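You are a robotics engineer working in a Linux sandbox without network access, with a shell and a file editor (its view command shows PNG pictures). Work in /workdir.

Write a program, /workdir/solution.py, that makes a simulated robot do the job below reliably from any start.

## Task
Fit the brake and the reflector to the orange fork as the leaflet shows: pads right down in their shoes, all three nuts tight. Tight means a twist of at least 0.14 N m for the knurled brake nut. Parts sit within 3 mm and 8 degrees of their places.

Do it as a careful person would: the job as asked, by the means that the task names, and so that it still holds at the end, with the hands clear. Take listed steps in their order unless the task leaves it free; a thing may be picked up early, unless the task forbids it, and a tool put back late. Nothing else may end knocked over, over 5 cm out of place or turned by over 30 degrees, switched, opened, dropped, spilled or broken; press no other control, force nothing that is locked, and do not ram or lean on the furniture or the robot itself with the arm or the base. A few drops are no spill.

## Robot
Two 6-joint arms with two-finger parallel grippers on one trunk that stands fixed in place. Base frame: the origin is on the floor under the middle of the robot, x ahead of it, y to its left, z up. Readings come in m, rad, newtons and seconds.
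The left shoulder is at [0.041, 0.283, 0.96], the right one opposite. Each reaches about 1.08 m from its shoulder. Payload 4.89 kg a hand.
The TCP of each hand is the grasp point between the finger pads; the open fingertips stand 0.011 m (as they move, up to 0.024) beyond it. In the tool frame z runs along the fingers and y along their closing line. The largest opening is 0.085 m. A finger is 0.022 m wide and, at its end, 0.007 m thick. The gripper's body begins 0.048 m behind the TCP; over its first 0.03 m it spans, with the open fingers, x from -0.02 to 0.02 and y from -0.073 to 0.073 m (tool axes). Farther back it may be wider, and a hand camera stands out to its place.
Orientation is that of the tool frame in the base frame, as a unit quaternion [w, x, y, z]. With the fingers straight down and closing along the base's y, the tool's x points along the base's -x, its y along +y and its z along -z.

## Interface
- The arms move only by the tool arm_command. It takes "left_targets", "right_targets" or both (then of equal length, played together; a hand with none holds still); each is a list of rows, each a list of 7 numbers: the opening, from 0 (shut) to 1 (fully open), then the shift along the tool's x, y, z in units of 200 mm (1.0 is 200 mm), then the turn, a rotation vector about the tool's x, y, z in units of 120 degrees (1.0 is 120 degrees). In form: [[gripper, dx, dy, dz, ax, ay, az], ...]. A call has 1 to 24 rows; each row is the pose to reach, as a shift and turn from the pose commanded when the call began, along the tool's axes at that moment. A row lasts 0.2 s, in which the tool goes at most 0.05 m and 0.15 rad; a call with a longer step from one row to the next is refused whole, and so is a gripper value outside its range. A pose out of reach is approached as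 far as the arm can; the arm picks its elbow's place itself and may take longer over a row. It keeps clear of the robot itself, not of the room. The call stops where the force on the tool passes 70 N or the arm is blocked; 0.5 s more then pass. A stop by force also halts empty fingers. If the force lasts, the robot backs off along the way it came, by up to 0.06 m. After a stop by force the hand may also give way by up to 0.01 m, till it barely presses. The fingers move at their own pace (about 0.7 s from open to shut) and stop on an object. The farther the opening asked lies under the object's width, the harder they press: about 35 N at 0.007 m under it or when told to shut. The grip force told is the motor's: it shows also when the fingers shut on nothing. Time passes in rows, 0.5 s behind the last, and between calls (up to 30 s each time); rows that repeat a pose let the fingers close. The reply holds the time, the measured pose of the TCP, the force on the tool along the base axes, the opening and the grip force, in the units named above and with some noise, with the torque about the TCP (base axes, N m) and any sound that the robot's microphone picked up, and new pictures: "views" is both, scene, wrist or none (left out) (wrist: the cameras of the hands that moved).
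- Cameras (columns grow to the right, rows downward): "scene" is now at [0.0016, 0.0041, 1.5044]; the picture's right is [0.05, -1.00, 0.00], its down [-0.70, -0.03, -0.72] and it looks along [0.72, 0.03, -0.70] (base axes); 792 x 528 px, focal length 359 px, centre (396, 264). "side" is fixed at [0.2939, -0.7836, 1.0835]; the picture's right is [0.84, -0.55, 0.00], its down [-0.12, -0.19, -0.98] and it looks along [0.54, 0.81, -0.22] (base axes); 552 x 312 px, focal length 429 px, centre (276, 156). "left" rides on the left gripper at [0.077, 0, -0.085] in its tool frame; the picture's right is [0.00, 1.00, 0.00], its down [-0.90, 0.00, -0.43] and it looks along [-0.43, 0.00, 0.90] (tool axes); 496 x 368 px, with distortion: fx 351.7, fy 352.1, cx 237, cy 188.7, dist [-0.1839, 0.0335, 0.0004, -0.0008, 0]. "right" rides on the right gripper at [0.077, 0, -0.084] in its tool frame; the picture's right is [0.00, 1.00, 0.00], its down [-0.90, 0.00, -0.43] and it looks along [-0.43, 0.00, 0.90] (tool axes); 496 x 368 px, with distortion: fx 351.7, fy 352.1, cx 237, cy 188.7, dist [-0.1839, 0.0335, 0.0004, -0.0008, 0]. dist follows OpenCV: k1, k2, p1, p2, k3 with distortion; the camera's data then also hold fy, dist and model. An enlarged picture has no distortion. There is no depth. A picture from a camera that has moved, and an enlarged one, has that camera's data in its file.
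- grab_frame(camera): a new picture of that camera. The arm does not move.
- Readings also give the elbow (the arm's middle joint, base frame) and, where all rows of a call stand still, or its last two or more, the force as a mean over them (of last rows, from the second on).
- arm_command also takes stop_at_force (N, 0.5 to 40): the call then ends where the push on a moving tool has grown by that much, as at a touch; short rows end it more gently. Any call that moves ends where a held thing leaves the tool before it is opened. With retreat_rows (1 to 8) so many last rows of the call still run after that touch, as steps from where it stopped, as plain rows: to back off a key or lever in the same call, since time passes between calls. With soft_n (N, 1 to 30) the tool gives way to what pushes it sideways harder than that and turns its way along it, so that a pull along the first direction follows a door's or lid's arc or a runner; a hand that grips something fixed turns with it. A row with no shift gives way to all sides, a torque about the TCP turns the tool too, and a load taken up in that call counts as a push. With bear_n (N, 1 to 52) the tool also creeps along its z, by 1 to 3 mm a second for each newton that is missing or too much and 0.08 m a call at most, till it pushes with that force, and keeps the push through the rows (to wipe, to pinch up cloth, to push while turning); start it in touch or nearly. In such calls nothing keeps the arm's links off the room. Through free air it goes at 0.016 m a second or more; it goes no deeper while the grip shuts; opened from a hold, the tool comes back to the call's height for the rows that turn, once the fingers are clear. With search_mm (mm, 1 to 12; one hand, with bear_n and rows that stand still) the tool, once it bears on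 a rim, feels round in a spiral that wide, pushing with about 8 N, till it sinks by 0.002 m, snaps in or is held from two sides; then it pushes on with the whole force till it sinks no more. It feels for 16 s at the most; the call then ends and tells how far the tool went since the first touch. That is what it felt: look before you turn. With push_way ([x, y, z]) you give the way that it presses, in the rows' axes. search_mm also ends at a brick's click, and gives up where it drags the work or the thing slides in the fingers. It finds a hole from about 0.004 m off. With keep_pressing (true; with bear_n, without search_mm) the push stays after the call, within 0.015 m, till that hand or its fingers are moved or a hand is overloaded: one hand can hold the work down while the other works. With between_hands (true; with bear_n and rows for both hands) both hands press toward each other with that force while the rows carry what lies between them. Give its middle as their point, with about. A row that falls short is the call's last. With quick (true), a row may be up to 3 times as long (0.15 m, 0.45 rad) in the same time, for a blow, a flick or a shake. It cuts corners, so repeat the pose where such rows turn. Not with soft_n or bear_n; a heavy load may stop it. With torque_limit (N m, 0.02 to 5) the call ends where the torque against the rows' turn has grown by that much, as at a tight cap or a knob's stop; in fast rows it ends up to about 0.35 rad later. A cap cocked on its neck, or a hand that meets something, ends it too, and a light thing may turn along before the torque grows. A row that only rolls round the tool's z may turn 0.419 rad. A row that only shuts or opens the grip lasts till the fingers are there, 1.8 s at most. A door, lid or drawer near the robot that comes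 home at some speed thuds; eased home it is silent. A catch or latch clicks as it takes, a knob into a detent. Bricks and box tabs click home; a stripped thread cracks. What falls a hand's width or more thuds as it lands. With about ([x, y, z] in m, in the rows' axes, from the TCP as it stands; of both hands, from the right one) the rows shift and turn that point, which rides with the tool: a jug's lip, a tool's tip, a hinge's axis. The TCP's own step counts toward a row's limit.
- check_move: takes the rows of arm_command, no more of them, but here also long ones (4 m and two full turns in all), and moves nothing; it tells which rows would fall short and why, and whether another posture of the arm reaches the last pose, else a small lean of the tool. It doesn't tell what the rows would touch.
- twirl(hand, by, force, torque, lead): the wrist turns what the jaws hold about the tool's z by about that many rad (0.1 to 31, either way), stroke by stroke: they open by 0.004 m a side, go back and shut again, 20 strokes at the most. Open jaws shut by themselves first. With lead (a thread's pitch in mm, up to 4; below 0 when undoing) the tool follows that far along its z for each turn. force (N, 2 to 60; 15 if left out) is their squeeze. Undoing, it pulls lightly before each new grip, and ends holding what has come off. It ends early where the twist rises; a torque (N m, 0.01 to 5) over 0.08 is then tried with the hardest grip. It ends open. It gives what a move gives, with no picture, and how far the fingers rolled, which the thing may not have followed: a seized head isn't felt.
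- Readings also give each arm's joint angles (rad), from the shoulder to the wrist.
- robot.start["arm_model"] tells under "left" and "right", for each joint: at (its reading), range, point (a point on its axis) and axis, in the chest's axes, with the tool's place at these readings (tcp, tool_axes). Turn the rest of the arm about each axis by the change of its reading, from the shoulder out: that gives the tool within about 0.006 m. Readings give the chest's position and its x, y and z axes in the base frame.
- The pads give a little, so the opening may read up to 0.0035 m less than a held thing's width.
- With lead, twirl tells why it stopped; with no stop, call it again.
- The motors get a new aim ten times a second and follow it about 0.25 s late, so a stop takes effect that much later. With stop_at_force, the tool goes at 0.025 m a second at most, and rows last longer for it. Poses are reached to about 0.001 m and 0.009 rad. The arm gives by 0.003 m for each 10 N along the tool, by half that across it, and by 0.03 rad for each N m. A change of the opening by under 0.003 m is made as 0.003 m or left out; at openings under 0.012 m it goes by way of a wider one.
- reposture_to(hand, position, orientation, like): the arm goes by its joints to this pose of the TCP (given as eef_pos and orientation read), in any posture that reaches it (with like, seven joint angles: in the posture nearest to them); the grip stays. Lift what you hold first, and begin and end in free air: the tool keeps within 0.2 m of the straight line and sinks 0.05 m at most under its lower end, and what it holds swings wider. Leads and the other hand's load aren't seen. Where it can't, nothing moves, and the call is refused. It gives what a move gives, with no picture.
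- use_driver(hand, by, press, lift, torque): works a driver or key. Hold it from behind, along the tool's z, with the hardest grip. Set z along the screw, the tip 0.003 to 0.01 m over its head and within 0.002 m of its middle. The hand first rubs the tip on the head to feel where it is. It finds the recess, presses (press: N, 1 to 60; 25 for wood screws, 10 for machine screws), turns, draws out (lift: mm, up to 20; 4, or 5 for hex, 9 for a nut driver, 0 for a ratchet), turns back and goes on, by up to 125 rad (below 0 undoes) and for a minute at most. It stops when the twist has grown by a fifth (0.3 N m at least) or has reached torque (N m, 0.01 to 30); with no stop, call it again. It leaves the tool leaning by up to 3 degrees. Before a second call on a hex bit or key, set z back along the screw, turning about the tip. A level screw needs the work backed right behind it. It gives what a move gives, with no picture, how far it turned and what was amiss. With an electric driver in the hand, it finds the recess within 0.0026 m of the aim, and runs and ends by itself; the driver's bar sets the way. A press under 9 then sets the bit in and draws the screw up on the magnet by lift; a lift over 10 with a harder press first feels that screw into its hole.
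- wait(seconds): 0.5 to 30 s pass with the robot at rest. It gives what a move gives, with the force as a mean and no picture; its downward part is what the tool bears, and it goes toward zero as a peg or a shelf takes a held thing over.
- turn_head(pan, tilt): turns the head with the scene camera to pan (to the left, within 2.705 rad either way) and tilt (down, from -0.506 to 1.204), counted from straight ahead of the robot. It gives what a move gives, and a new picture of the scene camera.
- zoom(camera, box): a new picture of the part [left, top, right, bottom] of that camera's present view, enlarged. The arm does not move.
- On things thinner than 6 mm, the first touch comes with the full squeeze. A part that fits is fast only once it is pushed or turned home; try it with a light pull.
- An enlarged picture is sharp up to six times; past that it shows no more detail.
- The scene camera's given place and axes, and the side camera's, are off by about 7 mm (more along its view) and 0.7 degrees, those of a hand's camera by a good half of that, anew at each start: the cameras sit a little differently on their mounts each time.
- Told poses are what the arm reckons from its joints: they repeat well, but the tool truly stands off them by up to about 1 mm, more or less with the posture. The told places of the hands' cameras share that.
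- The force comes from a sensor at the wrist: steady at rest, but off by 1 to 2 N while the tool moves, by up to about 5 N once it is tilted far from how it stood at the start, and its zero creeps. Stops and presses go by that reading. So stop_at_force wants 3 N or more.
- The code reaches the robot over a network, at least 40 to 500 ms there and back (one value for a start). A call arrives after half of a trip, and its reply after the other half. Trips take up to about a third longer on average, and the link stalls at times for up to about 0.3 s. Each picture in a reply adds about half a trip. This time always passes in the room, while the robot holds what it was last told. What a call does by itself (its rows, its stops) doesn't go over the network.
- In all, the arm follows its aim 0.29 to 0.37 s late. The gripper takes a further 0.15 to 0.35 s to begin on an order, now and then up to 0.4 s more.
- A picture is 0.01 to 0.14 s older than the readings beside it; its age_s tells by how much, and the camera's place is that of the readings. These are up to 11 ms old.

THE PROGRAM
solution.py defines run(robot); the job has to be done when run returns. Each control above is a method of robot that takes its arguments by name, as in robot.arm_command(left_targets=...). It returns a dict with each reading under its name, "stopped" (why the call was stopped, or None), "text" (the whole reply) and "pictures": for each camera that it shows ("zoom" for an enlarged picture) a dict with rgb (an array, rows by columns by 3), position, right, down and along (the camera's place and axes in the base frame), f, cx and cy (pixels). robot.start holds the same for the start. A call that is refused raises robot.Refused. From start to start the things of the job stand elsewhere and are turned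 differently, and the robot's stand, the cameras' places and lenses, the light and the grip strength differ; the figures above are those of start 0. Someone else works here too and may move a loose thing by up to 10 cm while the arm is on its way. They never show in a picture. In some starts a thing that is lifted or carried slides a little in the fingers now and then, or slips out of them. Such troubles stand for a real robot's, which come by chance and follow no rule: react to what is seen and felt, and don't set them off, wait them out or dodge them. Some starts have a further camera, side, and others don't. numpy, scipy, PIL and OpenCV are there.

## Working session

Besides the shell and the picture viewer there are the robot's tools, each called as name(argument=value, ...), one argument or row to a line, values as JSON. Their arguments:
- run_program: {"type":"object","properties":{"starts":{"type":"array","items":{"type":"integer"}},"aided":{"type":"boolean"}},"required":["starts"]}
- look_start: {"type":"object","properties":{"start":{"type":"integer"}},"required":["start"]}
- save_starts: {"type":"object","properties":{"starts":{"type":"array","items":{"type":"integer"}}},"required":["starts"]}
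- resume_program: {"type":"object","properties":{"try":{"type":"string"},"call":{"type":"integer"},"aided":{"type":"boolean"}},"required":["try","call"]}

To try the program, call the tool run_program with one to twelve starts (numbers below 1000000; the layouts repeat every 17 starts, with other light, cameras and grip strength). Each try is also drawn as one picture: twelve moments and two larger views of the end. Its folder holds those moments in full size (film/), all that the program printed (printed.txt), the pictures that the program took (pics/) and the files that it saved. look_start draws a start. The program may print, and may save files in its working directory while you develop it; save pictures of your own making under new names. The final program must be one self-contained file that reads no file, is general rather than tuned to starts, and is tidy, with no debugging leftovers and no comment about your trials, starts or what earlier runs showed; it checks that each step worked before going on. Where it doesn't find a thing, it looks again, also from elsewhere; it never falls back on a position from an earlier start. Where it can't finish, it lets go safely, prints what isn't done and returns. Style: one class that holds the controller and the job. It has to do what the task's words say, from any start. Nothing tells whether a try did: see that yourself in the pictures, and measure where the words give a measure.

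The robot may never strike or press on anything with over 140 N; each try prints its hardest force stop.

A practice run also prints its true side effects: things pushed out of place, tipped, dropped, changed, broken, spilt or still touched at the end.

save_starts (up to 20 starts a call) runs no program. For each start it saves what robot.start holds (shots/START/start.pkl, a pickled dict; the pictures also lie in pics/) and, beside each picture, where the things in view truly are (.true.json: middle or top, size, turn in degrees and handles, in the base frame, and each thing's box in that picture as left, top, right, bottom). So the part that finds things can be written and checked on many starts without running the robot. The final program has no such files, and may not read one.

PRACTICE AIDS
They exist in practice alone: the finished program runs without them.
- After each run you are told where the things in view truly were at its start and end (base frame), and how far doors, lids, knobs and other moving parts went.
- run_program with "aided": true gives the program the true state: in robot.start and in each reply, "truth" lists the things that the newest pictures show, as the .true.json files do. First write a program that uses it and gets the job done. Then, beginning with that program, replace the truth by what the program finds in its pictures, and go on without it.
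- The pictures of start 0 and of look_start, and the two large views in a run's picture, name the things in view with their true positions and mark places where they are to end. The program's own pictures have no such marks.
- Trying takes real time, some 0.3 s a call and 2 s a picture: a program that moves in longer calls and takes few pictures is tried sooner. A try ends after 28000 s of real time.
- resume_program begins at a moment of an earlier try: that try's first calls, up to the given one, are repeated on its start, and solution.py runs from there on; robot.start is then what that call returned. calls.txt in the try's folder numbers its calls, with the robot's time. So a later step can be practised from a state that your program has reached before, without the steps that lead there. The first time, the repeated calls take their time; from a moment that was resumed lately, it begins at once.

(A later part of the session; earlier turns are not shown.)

```bash
cd /workdir; cat src/a_geom.py src/b_kit.py
```

```text
"""Fit the rim brake and the reflector to the fork in its jig.

Lengths are in mm, angles in rad, and a pose is a 4 x 4 matrix. The kit's frame
lies on the board, midway between the two brake studs, with x toward the crown.
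A part's frame lies at its leading end, with z up once it is fitted.
"""
import contextlib
import itertools
from types import SimpleNamespace as Record

import cv2
import numpy as np
from numpy.linalg import inv, norm
from scipy.optimize import least_squares
from scipy.spatial.distance import cdist
from scipy.spatial.transform import Rotation

HANDS = ("left", "right")
DEG = np.pi / 180
UP = np.array([0.0, 0.0, 1.0])
LEVEL = np.array([1, 1, 0, 0, 0, 1])  # the shifts and turns that are open to a thing on a table
PINCH = np.array([0.0, 0.0, 17.0])  # where the fingers hold a part, in the tool's frame
SHOULDERS = {"left": np.array([60, 420, 960]), "right": np.array([60, -420, 960])}


# ------------------------------------------------------------------ poses and arms

def unit(v):
    return v / np.maximum(norm(v, axis=-1, keepdims=True), 1e-12)


def twist(values):
    """Poses from rows of a shift and a rotation vector."""
    values = np.asarray(values, float)
    poses = np.broadcast_to(np.eye(4), values.shape[:-1] + (4, 4)).copy()
    poses[..., :3, :3] = Rotation.from_rotvec(values[..., 3:]).as_matrix()
    poses[..., :3, 3] = values[..., :3]
    return poses


def untwist(pose):
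    return np.r_[pose[:3, 3], Rotation.from_matrix(pose[:3, :3]).as_rotvec()]


def shift(x=0.0, y=0.0, z=0.0):
    return twist([x, y, z, 0, 0, 0])


def turn(x=0.0, y=0.0, z=0.0):
    return twist([0, 0, 0, x, y, z])


def from_axes(x, y, z, origin):
    pose = np.eye(4)
    pose[:3] = np.column_stack([x, y, z, origin])
    left, _, right = np.linalg.svd(pose[:3, :3])
    pose[:3, :3] = left @ right
    return pose


def carry(pose, points):
    """Points given in a pose's frame, in the frame around it; takes a stack of poses too."""
    return points @ np.swapaxes(pose[..., :3, :3], -1, -2) + pose[..., None, :3, 3]


def swung(axis, pose, start, end, step=0.14):
    """A pose turned round the z of `axis` in even steps from one angle to another."""
    angles = np.linspace(start, end, int(abs(end - start) / step) + 2)
    return axis @ twist(np.outer(angles, [0, 0, 0, 0, 0, 1])) @ inv(axis) @ pose


def leaning(lean, heading):
    """The tool leaning toward a heading, its closing line level and its camera on top."""
    return turn(z=heading) @ turn(y=-lean) @ turn(x=np.pi)


def wrist_joints(hand, tools):
    """Where the three joints of the wrist lie at these tool poses, from the hand back to the forearm."""
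    side = 1 if hand == "right" else -1
    last = tools[..., :3, 3] - 242 * tools[..., :3, 2]
    way = last - SHOULDERS[hand]
    pan = np.arctan2(way[..., 1], way[..., 0]) - side * np.arcsin(np.minimum(1, 134 / norm(way[..., :2], axis=-1)))
    across = np.stack([-np.sin(pan), np.cos(pan), 0 * pan], -1)
    middle = last - 100 * unit(np.cross(tools[..., :3, 2], across))
    return np.stack([last, middle, middle - side * 134 * across], -2)


def posture(hand, tools):
    """The roll of the last joint at these tool poses, and the reach to spare (below 0: none)."""
    last, middle, first = np.moveaxis(wrist_joints(hand, tools), -2, 0)
    roll = np.arctan2(((last - middle) * tools[..., :3, 1]).sum(-1), ((middle - last) * tools[..., :3, 0]).sum(-1))
    bent = abs((unit(middle - first) * tools[..., :3, 2]).sum(-1)) < 0.92
    return roll, np.where(bent, 816 - norm(first - SHOULDERS[hand], axis=-1), -1.0)


def reach(hand, tools):
    """The reach to spare, or below 0 where the last joint is too near its stop."""
    roll, spare = posture(hand, tools)
    return np.where(abs(roll) < 2.95, spare, -1.0)


# ------------------------------------------------------------------ shapes

def circle(radius, x=0.0, y=0.0, corners=32):
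    angles = (np.arange(corners) + 0.5) * 2 * np.pi / corners
    return np.c_[x + radius * np.cos(angles), y + radius * np.sin(angles)]


def oblong(x0, x1, y0, y1):
    return np.array([(x0, y0), (x1, y0), (x1, y1), (x0, y1)], float)


def prism(outline, z0, z1, upper=None, axes=(0, 1, 2)):
    """A convex solid between two outlines."""
    ends = (outline, z0), (outline if upper is None else upper, z1)
    return [np.c_[np.array(flat, float), np.full(len(flat), z)][:, axes] for flat, z in ends]


def box(x0, x1, y0, y1, z0, z1):
    return prism(oblong(x0, x1, y0, y1), z0, z1)


def rod(radius, z0, z1, x=0.0, y=0.0, tip=None):
    return prism(circle(radius, x, y), z0, z1, circle(tip or radius, x, y))


def rim(outline, z):
    """An edge in an upward face, such as the mouth of a hole."""
    return prism(outline, z, z)[:1]


def moved(pose, pieces):
    return [[carry(pose, end) for end in piece] for piece in pieces]


def make_shape(pieces, step=1.5):
    """Convex solids, and points along their edges with the two faces that meet there."""
    solids, edges = [], []
    for piece in pieces:
        low, high = piece[0], piece[-1]
        low_next, high_next, n = np.roll(low, -1, 0), np.roll(high, -1, 0), len(low)
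        if len(piece) == 1:
            up = unit(np.cross(low[1] - low[0], low[2] - low[1]))
            edges += [(a, b, up, up, False, -1) for a, b in zip(low, low_next)]
            continue
        lid = np.cross(low[1] - low[0], low[2] - low[1])
        faces = unit(np.vstack([np.cross(low_next - low, high - low), lid, lid]))
        anchors, corners = np.vstack([low, low[0], high[0]]), np.vstack(piece)
        middle = corners.mean(0)
        faces *= np.sign(((anchors - middle) * faces).sum(1))[:, None]
        for i in range(n):
            edges += [(low[i], low_next[i], faces[i], faces[n], False, len(solids)),
                      (high[i], high_next[i], faces[i], faces[n + 1], False, len(solids)),
                      (low[i], high[i], faces[i], faces[(i - 1) % n], n > 12, len(solids))]
        solids.append(Record(faces=faces, levels=(faces * anchors).sum(1), corners=corners, middle=middle,
                             radius=norm(corners - middle, axis=1).max()))
    start, end, face_a, face_b, smooth, owner = (np.array(column) for column in zip(*edges))
    counts = np.maximum(1, np.round(norm(end - start, axis=1) / step)).astype(int)
    edge = np.repeat(np.arange(len(start)), counts)
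    part = np.concatenate([(np.arange(count) + 0.5) / count for count in counts])
    points = start[edge] + (end - start)[edge] * part[:, None]
    bare = np.ones(len(points), bool)
    for index, solid in enumerate(solids):
        bare &= np.isin(owner[edge], (index, -1)) | (outside([solid], points) > 0.1)
    edge = edge[bare]
    return Record(solids=solids, points=points[bare], along=unit(end - start)[edge],
                  face_a=face_a[edge], face_b=face_b[edge], smooth=smooth[edge])


def outside(solids, points):
    """About how far each point lies outside the solids."""
    return np.min([(points @ solid.faces.T - solid.levels).max(-1) for solid in solids], 0)


def filling(shape, count):
    """Points spread evenly through a shape."""
    cloud = np.random.default_rng(0).uniform(shape.points.min(0), shape.points.max(0), (40 * count, 3))
    return cloud[outside(shape.solids, cloud) < 0][:count]


def hidden(solids, points, eye):
    """Which points have one of the solids between themselves and the eye."""
    covered, rays = np.zeros(len(points), bool), unit(points - eye)
    for solid in solids:
        offset = solid.middle - eye
        near = np.flatnonzero(offset @ offset - (rays @ offset) ** 2 < solid.radius ** 2)
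        if len(near):
            rate = (eye - points[near]) @ solid.faces.T
            cross = (solid.levels - 0.08 - points[near] @ solid.faces.T) / np.where(rate, rate, 1e-9)
            covered[near] |= np.where(rate < 0, cross, 0).max(1).clip(0) < np.where(rate < 0, 1, cross).min(1)
    return covered


def finger_tip(gap):
    """How far the fingertips stand beyond the TCP."""
    return 24 - 13 * (max(gap - 10, 0) / 75) ** 2


def finger_boxes(gap):
    """The finger on the tool's +y side, as boxes."""
    tip, half = finger_tip(gap), gap / 2
    return [(-11, 11, half, half + 7, tip - 38, tip), (-8, 8, half, half + 14, tip - 50, tip - 9),
            (-20, 20, half, half + 27, -50, tip - 42)]


def fingers(gap):
    finger = [box(*sides) for sides in finger_boxes(gap)]
    return make_shape(finger + moved(turn(z=np.pi), finger), 50)


# ------------------------------------------------------------------ the kit

def brake_arm(side):
    """The cradle arm has its shoe on the side +1, the clamp arm on the side -1."""
    pieces = [rod(11.5, 0, 16), rod(1.4, -3.3, 0, x=-9),
              prism([(0, -8.4), (42, -7.2), (42, 6.1), (0, 8.4)], 6.9, 16),
              prism([(42, -7.2), (102.5, 2.2), (102.5, 9.5), (42, 6.1)], 6.9, 16),
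              prism(circle(3, 30, 11, 16), 4, 16.3, axes=(0, 2, 1)), box(25.6, 34.4, -13.6, -6, 6.5, 15.5),
              box(21, 39, 16.3, 19.5, -33, 16), box(21, 39, 16.3, 24.1, -35, -33),
              prism([(21, 19.5), (23.5, 19.5), (25, 24.1), (21, 24.1)], -33, 16),
              prism([(39, 19.5), (36.5, 19.5), (35, 24.1), (39, 24.1)], -33, 16),
              box(96, 107.7, 0, 11.8, 5.6, 17) if side > 0 else prism(circle(5.7, 97.6, 5.9, 6), 16, 19.8)]
    return moved(np.diag([1, side, 1, 1]), pieces) + [rim(circle(5.1), 16)]


def pad():
    whole = [(-6, -3.93), (6, -3.93), (3.8, 3.93), (-3.8, 3.93)]
    end = [(-4.8, -3.05), (4.8, -3.05), (2.55, 3.05), (-2.55, 3.05)]
    return [prism(end, 0, 1.8, whole), prism(whole, 2, 58), prism(whole, 58.2, 60, end)]


def booster():
    """Its holes count fourfold, since its outline tells little of how it is turned."""
    angles = np.linspace(-122, 122, 25) * DEG
    spine = np.c_[29.9 + 51.7 * np.cos(angles), 50 * np.sin(angles)]
    out = 8.9 * unit(np.c_[50 * np.cos(angles), 51.7 * np.sin(angles)])
    inner, outer = spine - out, spine + out
    return ([prism([inner[i], outer[i], outer[i + 1], inner[i + 1]], 0, 5) for i in range(len(angles) - 1)]
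            + [piece for y in (-42, 42) for piece in [rod(9, 0, 5, y=y)] + 4 * [rim(circle(3.5, y=y), 5)]])


def reflector():
    body = [(28, -22), (32, -26), (60, -26), (64, -22), (64, 22), (60, 26), (32, 26), (28, 22)]
    return [box(-9, 29, -9, 9, 0, 3), prism(body, 0, 8), box(30.4, 61.5, -23.5, 23.5, 8, 10.1),
            rim(circle(3.5), 3), rim(circle(2.95, 19), 3)]


def ring(radius, height):
    return [rod(radius, 0, height), rim(circle(3.95), height)]


def boss():
    return [box(-14, 12, -11, 11, -5, 0), rod(4, 0, 15.7), rod(3, 15.7, 41.2), rod(3, 41.2, 43, tip=2),
            rim(oblong(-11, -7, -2, 2), 0)]


def crown():
    return [box(-10, 52, -9.4, 9.4, -8, 0), rod(3, 0, 11.5), rod(3, 11.5, 13, tip=2), rod(2.5, 0, 5.5, x=19)]


def rest():
    return [rod(6, 0, 42), rod(4, 42, 50), box(69, 81, -15, 15, 0, 47)]


def pocket():
    return [box(-11, 11, -8.7, 8.7, 0, 14), rim(oblong(-7, 7, -4.7, 4.7), 14)]


def peg():
    return [rod(5.2, 0, 12), rod(2.6, 12, 14.5, tip=2.2)]


def tubes(radius, height, *bends):
    """Level tubes from each point of the board to the next."""
    return [moved(shift(x0, y0, height) @ turn(z=np.arctan2(y1 - y0, x1 - x0)) @ turn(y=np.pi / 2),
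                  [prism(circle(radius, corners=16), 0, np.hypot(x1 - x0, y1 - y0))])[0]
            for (x0, y0), (x1, y1) in zip(bends, bends[1:])]


def make_thing(name, pieces, pose, **more):
    """Something on the board, with a thinned cloud of its points for keeping clear of it."""
    shape = make_shape(pieces)
    cloud = shape.points[np.unique(np.round(shape.points / 2), axis=0, return_index=True)[1]]
    return Record(name=name, pieces=pieces, shape=shape, pose=pose, cloud=cloud, **more)


def make_part(name, pieces, colour, home, sites, stands=(), marks=((0, 0, 0),), sight=0.0, is_round=False, flip=None,
              lying=(np.eye(4),), propped=()):
    """A loose part. Each site is a point between two faces to grip, their heading, their distance and a cost.

    As it is fitted, the camera should see its marks, looking `sight` away from straight down. It is the same
    again after a `flip`. It rests on the board at the tilts `lying`, and against something at those `propped`.
    """
    part = make_thing(name, pieces, home, colour=colour, sites=sites, stands=stands, marks=np.array(marks, float),
                      sight=sight, is_round=is_round, fitted=False, nudges=0, twist=0.0, last_seen=None)
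    part.filling = filling(part.shape, 70)
    part.middle = shift(*part.filling.mean(0))
    part.size = norm(part.shape.points - part.middle[:3, 3], axis=1).max()
    part.spins = np.array([turn(z=count * SPIN) for count in range(round(2 * np.pi / SPIN) if is_round else 1)])
    part.flips = [np.eye(4)] if flip is None else [np.eye(4), flip]
    part.lying, part.propped = ([shift(z=-carry(tilt @ inv(part.middle), part.cloud)[:, 2].min()) @ tilt @ inv(part.middle)
                                 for tilt in tilts] for tilts in (lying, propped))
    return part


def make_seat(base, pose, depth, drop=0.0, push=0.0, play=3.5, slew=np.pi, threaded=False):
    """A place on a base, reached straight down through `depth`.

    The last `drop` of that is left to gravity, or else the part is pushed home with `push` newtons.
    A part is on its seat when it shows no more than `play` above it and `slew` askew.
    """
    return Record(base=base, pose=pose, depth=depth, drop=drop, push=push, play=play, slew=slew, threaded=threaded)


def pose_on(seat, height=0.0):
    return seat.base.pose @ shift(z=height) @ seat.pose


def offset(part, seat):
    """The shift and the turn of a part from where it lies on a seat."""
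    return untwist(inv(pose_on(seat)) @ part.pose)


def is_caught(part, seat):
    """Whether a part is so far down its way to a seat that it can't fall off."""
    off = offset(part, seat)
    return norm(off[:2]) < 3 and -4 < off[2] < seat.depth / 2 + 3


def is_on(part, seat):
    off = offset(part, seat)
    return norm(off[:2]) < 2 and -4 < off[2] < seat.play and abs(off[5]) <= seat.slew * (1 + part.nudges)


def ground(points, margin=4):
    """The height to stay above at these points of the kit's frame, allowing for clutter off the board."""
    x, y = points[..., 0], points[..., 1]
    on_plate, on_board = ((abs(x - x0) < half_x + margin) & (abs(y - y0) < half_y + margin)
                          for x0, y0, half_x, half_y in ((17, 0, 208, 68), (0, -75, 420, 160)))
    zones = [abs(x - 110) > 800, y > 150, (abs(x) > 460) & (y > -60), on_plate, on_board]
    return np.select(zones, [1000, 260, 130, 6, 0], -9)


def heights(part, pose):
    """How far above the ground the points of a part lie, with the benefit of the doubt near an edge."""
    points = carry(pose, part.cloud)
    return points[:, 2] - ground(points, -3)


BENCH_HEIGHT = 740
NUT_WIDTH, PITCH = 18, 1
TIGHT, SURELY_TIGHT = 0.14, 0.165  # N m: the twist asked for, and the same with a margin for the sensor's noise
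REGRIP_COST = 2
SPIN, FIRST_TURN = 7.5 * DEG, 30 * DEG
NEAR, FAR, CROWN = shift(0, -42, 66), shift(0, 42, 66), shift(135, 0, 68)
STUDS = moved(NEAR, boss()) + moved(FAR, boss()) + moved(CROWN, crown())
LEGS = [tube for side in (-1, 1) for tube in tubes(11.5, 48, *np.array(
    [(-240, 52), (70, 46), (95, 39), (113, 22), (119, 0)]) * [1, side])]
PLATE = [box(-190, 225, -68, 68, 0, 6)]
JIG = (LEGS + PLATE + tubes(19, 48, (120, 0), (150, 0)) + tubes(15, 48, (150, 0), (255, 0))
       + [box(75, 87, -7, 7, 6, 96), box(205, 219, -18, 18, 6, 66), box(202, 222, -22, 22, 6, 46)]
       + [box(-178, -150, y - 17, y + 17, 6, 67) for y in (-51, 51)])
```

```bash
cd /workdir; cat src/c_vision.py src/d_control.py
```

```text
# ------------------------------------------------------------------ pictures

def make_view(picture, mount=np.eye(4), screens=()):
    """An undistorted picture with its camera, and the shapes that stand in its way."""
    told = from_axes(picture["right"], picture["down"], picture["along"], 1000 * np.array(picture["position"]))
    image = cv2.GaussianBlur(np.log(picture["rgb"].astype("f4") + 25), (0, 0), 0.7)
    return Record(rgb=picture["rgb"], image=image, told=told, camera=told @ mount, f=picture["f"],
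                  centre=np.array([picture["cx"], picture["cy"]]) - 0.5, screens=list(screens), edges=None)


def project(view, points):
    local = (points - view.camera[:3, 3]) @ view.camera[:3, :3]
    return local[..., :2] / np.maximum(local[..., 2:], 1) * view.f + view.centre


def in_frame(view, pixels):
    return ((pixels > 3) & (pixels < np.array(view.rgb.shape[1::-1]) - 4)).all(-1)


def pixel_index(view, pixels):
    index = np.clip(pixels + 0.5, 0, np.array(view.rgb.shape[1::-1]) - 1).astype(int)
    return index[..., 1], index[..., 0]


def pixels_per_mm(view, point):
    return view.f / norm(point - view.camera[:3, 3])


def calibrate(views):
    """How a hand's camera truly sits on its mount, from the points that several views share.

    Gives that pose and the points, or None where the views share too few.
    """
    sift, features, pairs = cv2.SIFT_create(contrastThreshold=0.015), [], []
    for view in views:
        spots, looks = sift.detectAndCompute(cv2.cvtColor(view.rgb, cv2.COLOR_RGB2GRAY), None)
        if len(spots) > 10:
            flat = (np.array([spot.pt for spot in spots]) - 0.25 - view.centre) / view.f
            features.append((view.told, np.c_[flat, np.ones(len(flat))], looks))
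    for (told_a, rays_a, looks_a), (told_b, rays_b, looks_b) in itertools.combinations(features, 2):
        if norm((told_a - told_b)[:3, 3]) > 20:
            pairs += [(told_a, rays_a[best.queryIdx], told_b, rays_b[best.trainIdx])
                      for best, second in cv2.BFMatcher().knnMatch(looks_a, looks_b, k=2)
                      if best.distance < 0.7 * second.distance]
    if len(pairs) < 60:
        return None
    told_a, rays_a, told_b, rays_b = (np.array(column) for column in zip(*pairs))

    def crossings(values):
        a, b = told_a @ twist(values), told_b @ twist(values)
        way_a, way_b = np.einsum("nij,nj->ni", a[:, :3, :3], rays_a), np.einsum("nij,nj->ni", b[:, :3, :3], rays_b)
        across, base = np.cross(way_a, way_b), (b - a)[:, :3, 3]
        depth = (np.cross(base, way_b) * across).sum(1) / (across ** 2).sum(1)
        return (unit(across) * base).sum(1) * 220 / depth, a[:, :3, 3] + way_a * depth[:, None], depth

    values, usual = np.zeros(6), np.repeat([50, 0.1], 3)
    misses, _, depth = crossings(values)
    sound = (abs(misses) < 12) & (depth > 80) & (depth < 450)
    for scale in (3, 1, 0.3):
        values = least_squares(lambda v: np.r_[crossings(v)[0][sound], v / usual], values,
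                               loss="cauchy", f_scale=scale, x_scale=usual).x
    misses, points, _ = crossings(values)
    points = points[sound & (abs(misses) < 0.5)]
    return (twist(values), points) if len(points) > 50 else None


def visible(view, shape, pose, screens=()):
    """The numbers of the shape's edge points that show in a view."""
    eye = view.camera[None, :3, 3]
    own_eye = carry(inv(pose), eye)[0]
    sight = unit(own_eye - shape.points)
    front_a, front_b = (sight * shape.face_a).sum(1) > 0, (sight * shape.face_b).sum(1) > 0
    seen = np.flatnonzero(np.where(shape.smooth, front_a != front_b, front_a | front_b)
                          & (abs((sight * shape.along).sum(1)) < 0.96)
                          & in_frame(view, project(view, carry(pose, shape.points))))
    for other, place in [(shape, pose)] + [screen for screen in (*view.screens, *screens) if screen[0] is not shape]:
        points = carry(inv(place) @ pose, shape.points[seen])
        seen = seen[~hidden(other.solids, points, carry(inv(place), eye)[0])]
    return seen


def edge_distances(view):
    """For each of eight directions, how far each pixel is from an edge that runs that way."""
    if view.edges is None:
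        smooth = cv2.GaussianBlur(view.image, (0, 0), 1.0)
        dx, dy = (cv2.Sobel(smooth, cv2.CV_32F, *order) * 1000 for order in ((1, 0), (0, 1)))
        level = max(2.5 * np.median(np.hypot(dx, dy).max(2)), 120)
        on_edge = cv2.Canny(dx.astype("i2"), dy.astype("i2"), 0.7 * level, 1.4 * level, L2gradient=True) > 0
        way = np.arctan2(-2 * (dx * dy).sum(2), (dy ** 2 - dx ** 2).sum(2))
        view.edges = np.array([
            cv2.distanceTransform(np.uint8(~(on_edge & (np.cos(way - k * np.pi / 4) > 0.7))), cv2.DIST_L2, 3)
            for k in range(8)])
    return view.edges


def edge_scores(views, shape, poses, tolerance, screens=()):
    """For poses much like the first, the share of the shape's edges that the pictures bear out."""
    hits = [np.zeros((len(poses), 10))]
    for view in views:
        seen = visible(view, shape, poses[0], screens)
        seen = seen[::1 + len(seen) // 250]
        pixels = project(view, carry(poses, shape.points[seen]))
        way = project(view, carry(poses, shape.points[seen] + shape.along[seen])) - pixels
        sector = np.round(np.arctan2(way[..., 1], way[..., 0]) * 8 / np.pi).astype(int) % 8
        distance = edge_distances(view)[(sector, *pixel_index(view, pixels))]
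        hits.append(1 / (1 + (distance / max(1, tolerance * pixels_per_mm(view, poses[0, :3, 3]))) ** 2))
    return np.hstack(hits).mean(1)


def edge_planes(view, shape, pose, seen, span):
    """Seek a picture's edge within span of each point: planes through the eye, and their weights."""
    points = carry(pose, shape.points[seen])
    pixels = project(view, points)
    along = unit(project(view, points + shape.along[seen] @ pose[:3, :3].T) - pixels)
    across, scale = along[:, ::-1] * [-1, 1], pixels_per_mm(view, points.mean(0))
    width = max(span * scale, 2)
    steps, profile = np.arange(-np.ceil(width) - 1.5, np.ceil(width) + 1.6, 0.5), 0
    for aside in np.array([-1, 0, 1]) * max(1, 0.4 * scale):
        grid = (pixels[:, None] + across[:, None] * steps[:, None] + along[:, None] * aside).astype("f4")
        profile = profile + cv2.remap(view.image, grid, None, cv2.INTER_LINEAR, borderMode=cv2.BORDER_REPLICATE) / 3
    slope, steps = norm(profile[:, 2:] - profile[:, :-2], axis=2), steps[2:-2]
    before, here, after = slope[:, :-2], slope[:, 1:-1], slope[:, 2:]
    merit = np.where((here >= before) & (here >= after), np.sqrt(here) * np.exp(-(steps / width) ** 2), 0)
    best = np.arange(len(seen)), merit.argmax(1)
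    offset = steps[best[1]] + 0.25 * (before - after)[best] / np.minimum((before - 2 * here + after)[best], -1e-9)
    level = ((pixels - view.centre) * across).sum(1) + offset
    planes = unit(np.c_[across, -level / view.f]) @ view.camera[:3, :3].T
    return planes, np.where(merit[best] > 0, np.minimum(1, here[best] / 0.08), 0)


def fit(views, shape, guess, slack, about=None, screens=()):
    """The pose near a guess at which a shape's edges lie on those in the pictures, and how well.

    slack is the likely error of the guess, along and about the axes of the frame `about`.
    """
    about = guess if about is None else about
    slack, rest, rng = np.maximum(slack, 1e-4), inv(about) @ guess, np.random.default_rng(0)
    extent = max(norm(carry(rest, shape.points).std(0)), 4)
    tolerance, herd = slack[:3].max() / 2, np.zeros((1, 6))
    spread = 1.3 * slack
    while tolerance > 0.3:
        herd = np.vstack([herd, herd[rng.integers(len(herd), size=700)] + spread * rng.normal(size=(700, 6))])
        scores = edge_scores(views, shape, about @ twist(herd) @ rest, tolerance, screens)
        herd = herd[np.argsort(0.002 * ((herd / slack) ** 2).sum(1) - scores)[:25]]
        spread = np.minimum(0.5 * slack, tolerance * np.repeat([1, 1 / extent], 3))
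        tolerance *= 0.65
    values = herd[0]
    for span in (1.2, 0.8, 0.6, 0.4, 0.4):
        pose, rows = about @ twist(values) @ rest, [np.zeros((0, 8))]
        for view in views:
            seen = visible(view, shape, pose, screens)
            if len(seen):
                planes, weights = edge_planes(view, shape, pose, seen, span)
                points = carry(pose, shape.points[seen])
                own, arms = planes @ about[:3, :3], carry(inv(about), points) - values[:3]
                misses = ((points - view.camera[:3, 3]) * planes).sum(1)
                rows.append(np.c_[own, np.cross(arms, own), misses, weights])
        rows, change = np.vstack(rows), np.zeros(6)
        slopes, misses, weights = rows[:, :6], rows[:, 6], rows[:, 7]
        for _ in range(5):
            weighed = slopes.T * weights ** 2 / (1 + ((misses + slopes @ change) * 3 / span) ** 2) / 0.5 ** 2
            change = -np.linalg.solve(weighed @ slopes + np.diag(slack ** -2), weighed @ misses + values / slack ** 2)
        values = values + change
    pose = about @ twist(values) @ rest
    return pose, edge_scores(views, shape, pose[None], 0.4, screens)[0]


def tint(view, colour):
    """How much each pixel has a colour, from 0 to 1; most of them count against the board's wood."""
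    red, green, blue = cv2.split(view.image)
    wood = (red - blue > -0.05) & (red - blue < 0.7) & (red > np.percentile(red, 25))
    redness, yellowness = (hue - np.median(hue[wood] if wood.any() else hue) for hue in (red - green, green - blue))
    shades = {"orange": [(red - blue - 0.8) / 0.3], "blue": [(blue - red - 0.05) / 0.2],
              "grey": [(-redness - yellowness - 0.05) / 0.12, (redness + 0.25) / 0.08],
              "red": [(redness - 0.3) / 0.2, (0.55 * redness - yellowness) / 0.1],
              "brass": [(yellowness - 0.1) / 0.15, (0.25 - redness) / 0.1]}[colour]
    return np.min(shades, 0).clip(0, 1)


def uncovered(view, screens):
    """1 at the pixels that none of these shapes covers, else 0."""
    mask = np.ones(view.rgb.shape[:2], "u1")
    for shape, pose in (*view.screens, *screens):
        for solid in shape.solids:
            corners = project(view, carry(pose, solid.corners)).clip(-9999, 9999)
            cv2.fillConvexPoly(mask, cv2.convexHull(corners.astype("i4")), 0)
    return cv2.erode(mask, np.ones((7, 7)))


def hunt(views, cues, poses, jitter, coarse, count, known=()):
    """Up to `count` unlike poses, bred from the given ones, that put points on blobs of their colour.

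    cues are pairs of a colour and points in the thing's frame; jitter weighs the base's six axes.
    What the known shapes cover is passed over.
    """
    rng, middle = np.random.default_rng(0), np.vstack([points for _, points in cues]).mean(0)
    corners = np.vstack([points[:12] for _, points in cues])
    extent = max(norm(corners.std(0)), 6)
    tints = [(view, points, tint(view, colour) * uncovered(view, known)) for view in views for colour, points in cues]
    for blur in np.geomspace(coarse, coarse / 6, 9):
        scores, shown = np.zeros(len(poses)), np.ones(len(poses))
        for view, points, shade in tints:
            scale = pixels_per_mm(view, poses[:, :3, 3].mean(0))
            blobs = (cv2.GaussianBlur(shade, (0, 0), 0.6 * blur * scale)
                     - cv2.GaussianBlur(shade, (0, 0), (1.2 * blur + 0.6 * coarse) * scale))
            pixels = project(view, carry(poses, points))
            inside = in_frame(view, pixels)
            scores += (blobs[pixel_index(view, pixels)] * inside).mean(1)
            shown += inside.mean(1)
        scores /= np.sqrt(shown * len(tints) ** 2 / (len(tints) + 1))
        order = np.argsort(-scores)[:3000]
        marks, leaders = carry(poses[order], corners), []
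        while len(order) and len(leaders) < 4 * count:
            leaders.append(order[0])
            unlike = norm(marks - marks[0], axis=2).mean(1) > 0.4 * extent
            order, marks = order[unlike], marks[unlike]
        best, scores = poses[leaders], scores[leaders]
        steps = twist(rng.normal(size=(200 * len(best), 6)) * jitter * blur * np.repeat([0.7, 0.7 / extent], 3))
        poses = np.repeat(best, 200, 0)
        pivots = carry(poses, middle[None])[:, 0]
        steps[:, :3, 3] += pivots - np.einsum("nij,nj->ni", steps[:, :3, :3], pivots)
        poses = np.vstack([best, steps @ poses])
    return best[:count], scores[:count]


# ------------------------------------------------------------------ the robot and the job

class BrakeFitter:
    """Drives the two arms and does the leaflet's steps. A RuntimeError tells of a mishap."""

    def __init__(self, robot):
        self.robot, self.reply = robot, robot.start
        self.aim = {hand: self.tool(hand) for hand in HANDS}
        self.opening = {hand: self.gap(hand) for hand in HANDS}
        self.lens = {hand: robot.start["pictures"][hand] for hand in HANDS}
        self.eye = {hand: inv(self.tool(hand)) @ make_view(self.lens[hand]).told for hand in HANDS}
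        self.mount = {hand: np.eye(4) for hand in HANDS}
        self.hand = self.kit = self.load = self.grip = self.width = self.origin = None
        self.lay_out()

    # ---- readings

    def tool(self, hand):
        w, x, y, z = self.reply[f"{hand}_orientation"]
        return twist(np.r_[1000 * np.array(self.reply[f"{hand}_eef_pos"]), Rotation.from_quat([x, y, z, w]).as_rotvec()])

    def gap(self, hand):
        return 1000 * self.reply[f"{hand}_finger_gap"]

    def force(self):
        return np.array(self.reply[f"{self.hand}_wrist_force"])

    # ---- motion of the hand in use

    def play(self, steps, **options):
        """Go through pairs of a tool pose and an opening; says whether one of the options stopped that."""
        hand = self.hand
        for first in range(0, len(steps), 18):
            batch, back = steps[first:first + 18], inv(self.aim[hand])
            if first:
                batch = [(pose, self.opening[hand]) for pose in self.line(self.aim[hand], batch[0][0], 48)[:-1]] + batch
            rows = [[min(1.0, opening / 85), *(untwist(back @ pose) / np.repeat([200, 120 * DEG], 3)).tolist()]
                    for pose, opening in batch]
            self.reply = self.robot.arm_command(**{f"{hand}_targets": rows}, **options)
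            self.aim[hand], self.opening[hand] = batch[-1]
            self.take_bearings(0 if self.reply["stopped"] else 5)
            if self.load is not None and abs(self.gap(hand) - self.width + 1) > 3.5:
                self.lose(self.load, self.tool(hand) @ self.grip)
            if self.reply["stopped"]:
                if not options:
                    raise RuntimeError(self.reply["stopped"])
                return True
        return False

    def take_bearings(self, tolerance):
        """Reckon from where the tool stands, if that is farther than this from where it was sent."""
        stray = untwist(inv(self.aim[self.hand]) @ self.tool(self.hand))
        if max(norm(stray[:3]), 100 * norm(stray[3:])) > tolerance:
            self.aim[self.hand] = self.tool(self.hand)

    def follow(self, poses, **options):
        return self.play([(pose, self.opening[self.hand]) for pose in poses], **options)

    def line(self, start, goal, step=40):
        """Poses along a straight way, each within one row of the last."""
        way, swing = (goal - start)[:3, 3], untwist(inv(start) @ goal)[3:]
        count = int(max(norm(way) / step, norm(swing) / 0.13)) + 1
        return [shift(*way * part) @ start @ turn(*swing * part) for part in np.arange(1, count + 1) / count]

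    def move(self, goal, step=40, **options):
        return self.follow(self.line(self.aim[self.hand], goal, step), **options)

    def settle(self, goal, grip, size, tolerance):
        """Come down to the goal till a thing of this size, held with this grip, is right over its place."""
        aim, points = goal, carry(grip, np.array([[0, size, 0], [0, -size, 0]]))
        for _ in range(6):
            self.follow(self.line(self.aim[self.hand], shift(z=4) @ aim) + [shift(z=2) @ aim, aim])
            tool = self.tool(self.hand)
            miss = norm((carry(tool, points) - carry(goal, points))[:, :2], axis=1).max()
            if miss < tolerance:
                break
            aim = self.aim[self.hand] @ twist(0.8 * untwist(inv(tool) @ goal))
        if miss > 2.5:
            raise RuntimeError("the hand can't get over its place")

    def set_opening(self, opening):
        self.play([(self.aim[self.hand], opening)])

    def crossing(self, start, goal):
        """Poses between two in free air, spinning the way round that the last joint allows."""
        leans, spins = [], []
        for pose in (start, goal):
            hinge = np.cross(-UP, pose[:3, 2])
            leans.append(unit(hinge) * np.arctan2(norm(hinge), -pose[2, 2]))
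            upright = turn(*-leans[-1]) @ pose
            spins.append(np.arctan2(upright[1, 0], upright[0, 0]))
        way, swing = (goal - start)[:3, 3], leans[1] - leans[0]
        for spin in (spins[1] - spins[0] + np.pi) % (2 * np.pi) - np.pi + np.array([0, -2, 2]) * np.pi:
            count = int(max(norm(way) / 36, (norm(swing) + abs(spin)) / 0.13)) + 1
            poses = np.array([shift(*start[:3, 3] + way * part) @ turn(*leans[0] + swing * part)
                              @ turn(z=spins[0] + spin * part) @ turn(x=np.pi) for part in np.linspace(0, 1, count + 1)])
            if abs(np.diff(posture(self.hand, poses)[0])).max() < 1.5:
                return poses
        raise RuntimeError("the wrist has no way to its next pose")

    def travel(self, goal, land=True):
        """Rise as far as needed, cross, and come down to the goal or stay clear above it."""
        start = self.aim[self.hand]
        level, cloud = self.crossing(start, goal), self.obstacles()
        gap, room = (85, 7) if self.load is None else (self.gap(self.hand), 11)
        for floor in min(start[2, 3], goal[2, 3]) + np.arange(0, 301, 15):
            poses = level.copy()
            poses[:, 2, 3] = np.maximum(poses[:, 2, 3], floor)
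            for _ in range(40):
                poses[posture(self.hand, poses)[1] < 2, 0, 3] -= 3
            between = [pose for a, b in zip(poses, poses[1:]) for pose in self.line(a, b, 12)]
            if self.kit is None or all(self.clearance(self.hand, inv(self.kit) @ pose, gap, cloud, self.load) > room
                                       for pose in between):
                break
        stops = [start, *poses] + [goal] * land
        self.follow([pose for a, b in zip(stops, stops[1:]) if abs(a - b).max() > 1e-3 for pose in self.line(a, b, 45)])
        self.take_bearings(1)

    def use(self, hand):
        """Make this the hand in use, with the other one out of the way."""
        if self.hand not in (None, hand):
            self.park()
        self.hand = hand

    def park(self):
        side = 1 if self.hand == "left" else -1
        self.travel(shift(560, 400 * side, 1040) @ leaning(0.2, -0.9 * side))

    # ---- keeping clear

    def things(self, *left_out):
        return [thing for thing in self.fixtures + self.parts
                if thing.pose is not None and not any(thing is other for other in (self.load, *left_out))]

    def obstacles(self, *left_out):
        return np.vstack([carry(thing.pose, thing.cloud) for thing in self.things(*left_out)])

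    def clearance(self, hand, tool, gap, cloud, load=None):
        """About how far the hand and wrist stay from the cloud and the ground, all in the kit's frame.

        The ground counts as 1 mm lower, since the fingertips may touch it.
        """
        boxes = np.array(finger_boxes(gap) + [(-20, 20, 0, gap / 2 + 31, -78, -48), (-38, 38, 0, 63, -165, -78),
                                              (40, 100, 0, 45, -118, -68), (-46, 46, 0, 46, -290, -165)])
        middles, halves = (boxes[:, 1::2] + boxes[:, ::2]) / 2, (boxes[:, 1::2] - boxes[:, ::2]) / 2
        corners = (middles[:, None] + halves[:, None] * list(itertools.product((-1, 1), repeat=3))).reshape(-1, 3)
        corners = carry(tool, np.vstack([corners, corners * [1, -1, 1]]))
        joints = carry(inv(self.kit), wrist_joints(hand, self.kit @ tool))
        lowest = np.vstack([corners] + [joints + 62 * np.array(way) for way in
                                        ((0, 0, -1), (1, 0, 0), (-1, 0, 0), (0, 1, 0))])
        least = (lowest[:, 2] - ground(lowest)).min() + 1
        low = cloud[cloud[:, 2] > lowest[:, 2].min() - 12]
        if len(low):
            x, y, z = carry(inv(tool), low).T
            near = (abs(x) < 112) & (abs(y) < 112) & (z < 36)
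            near = np.array([x[near], abs(y[near]), z[near]])
            least = min(least, cdist(joints, low).min() - 62)
            least = (abs(near - middles[..., None]) - halves[..., None]).max(1).min(initial=least)
        if load is not None:
            least = min(least, heights(load, tool @ self.grip).min(), self.part_clearance(load, tool @ self.grip, cloud))
        return least

    def part_clearance(self, part, pose, cloud):
        near = carry(inv(pose), cloud[norm(cloud - (pose @ part.middle)[:3, 3], axis=1) < part.size + 15])
        return outside(part.shape.solids, near).min(initial=15)

    # ---- looking

    def look(self, point=None, half=None):
        """A view from the hand in use, whole or enlarged to show `half` mm each way from a point."""
        hand, lens = self.hand, self.lens[self.hand]
        size = np.array(lens["rgb"].shape[1::-1], float)
        centre = extent = size / 2
        if point is not None:
            local = carry(inv(self.tool(hand) @ self.eye[hand] @ self.mount[hand]), point[None])[0]
            flat = local[:2] / local[2]
            bent = flat * (1 + lens["dist"][0] * (flat @ flat) + lens["dist"][1] * (flat @ flat) ** 2)
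            extent = size * np.clip(lens["f"] * half / local[2] / size[1], 1 / 11, 0.5)
            centre = np.clip(bent * lens["f"] + [lens["cx"], lens["cy"]], extent, size - extent)
        shown = self.robot.zoom(camera=hand, box=[*(centre - extent).tolist(), *(centre + extent).tolist()])
        screens = [(fingers(self.gap(hand)), self.tool(hand))]
        if self.load is not None:
            screens.append((self.load.shape, self.tool(hand) @ self.grip))
        return make_view(shown["pictures"]["zoom"], self.mount[hand], screens)

    def vantages(self, hand, point, distance):
        """Tool poses that the hand can take with its camera on a point, from unlike sides and distances."""
        side, cloud = (-1 if hand == "left" else 1), self.obstacles()
        for lean, heading, farther in ((25, 40, 0.2), (50, 35, -0.1), (45, 100, 0.15), (-5, 100, -0.1), (-5, 35, 0.1),
                                       (62, 70, 0.1), (62, 35, 0.25), (45, 65, -0.1), (25, 75, 0)):
            pose = leaning(lean * DEG, side * heading * DEG)
            pose = shift(*point - (pose @ self.eye[hand] @ shift(z=distance * (1 + farther)))[:3, 3]) @ pose
            if reach(hand, pose) > 4 and self.clearance(hand, inv(self.kit) @ pose, 85, cloud) > 20:
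                yield pose

    def inspect(self, point, half, count, distance=210):
        """Views of a point of the kit's frame from several sides."""
        point, views = carry(self.kit, np.array([point]))[0], []
        if self.load is None:
            self.opening[self.hand] = 85
        for pose in itertools.islice(self.vantages(self.hand, point, distance), count):
            self.travel(pose)
            views.append(self.look(point, half))
        return views

    def look_twice(self, tool, point, half):
        """Two views of a point from either side of a tool pose, drawn back so that the fingers hide little."""
        views = []
        for back, aside in ((45, 30), (30, -25)):
            self.travel(shift(*aside * unit(tool[:2, 1]) - back * unit(tool[:2, 0])) @ tool, land=False)
            views.append(self.look(point, half))
        return views

    def screens(self, *left_out):
        """What on the board may hide a thing from the camera."""
        return [(thing.shape, self.kit @ thing.pose) for thing in self.things(*left_out)]
```

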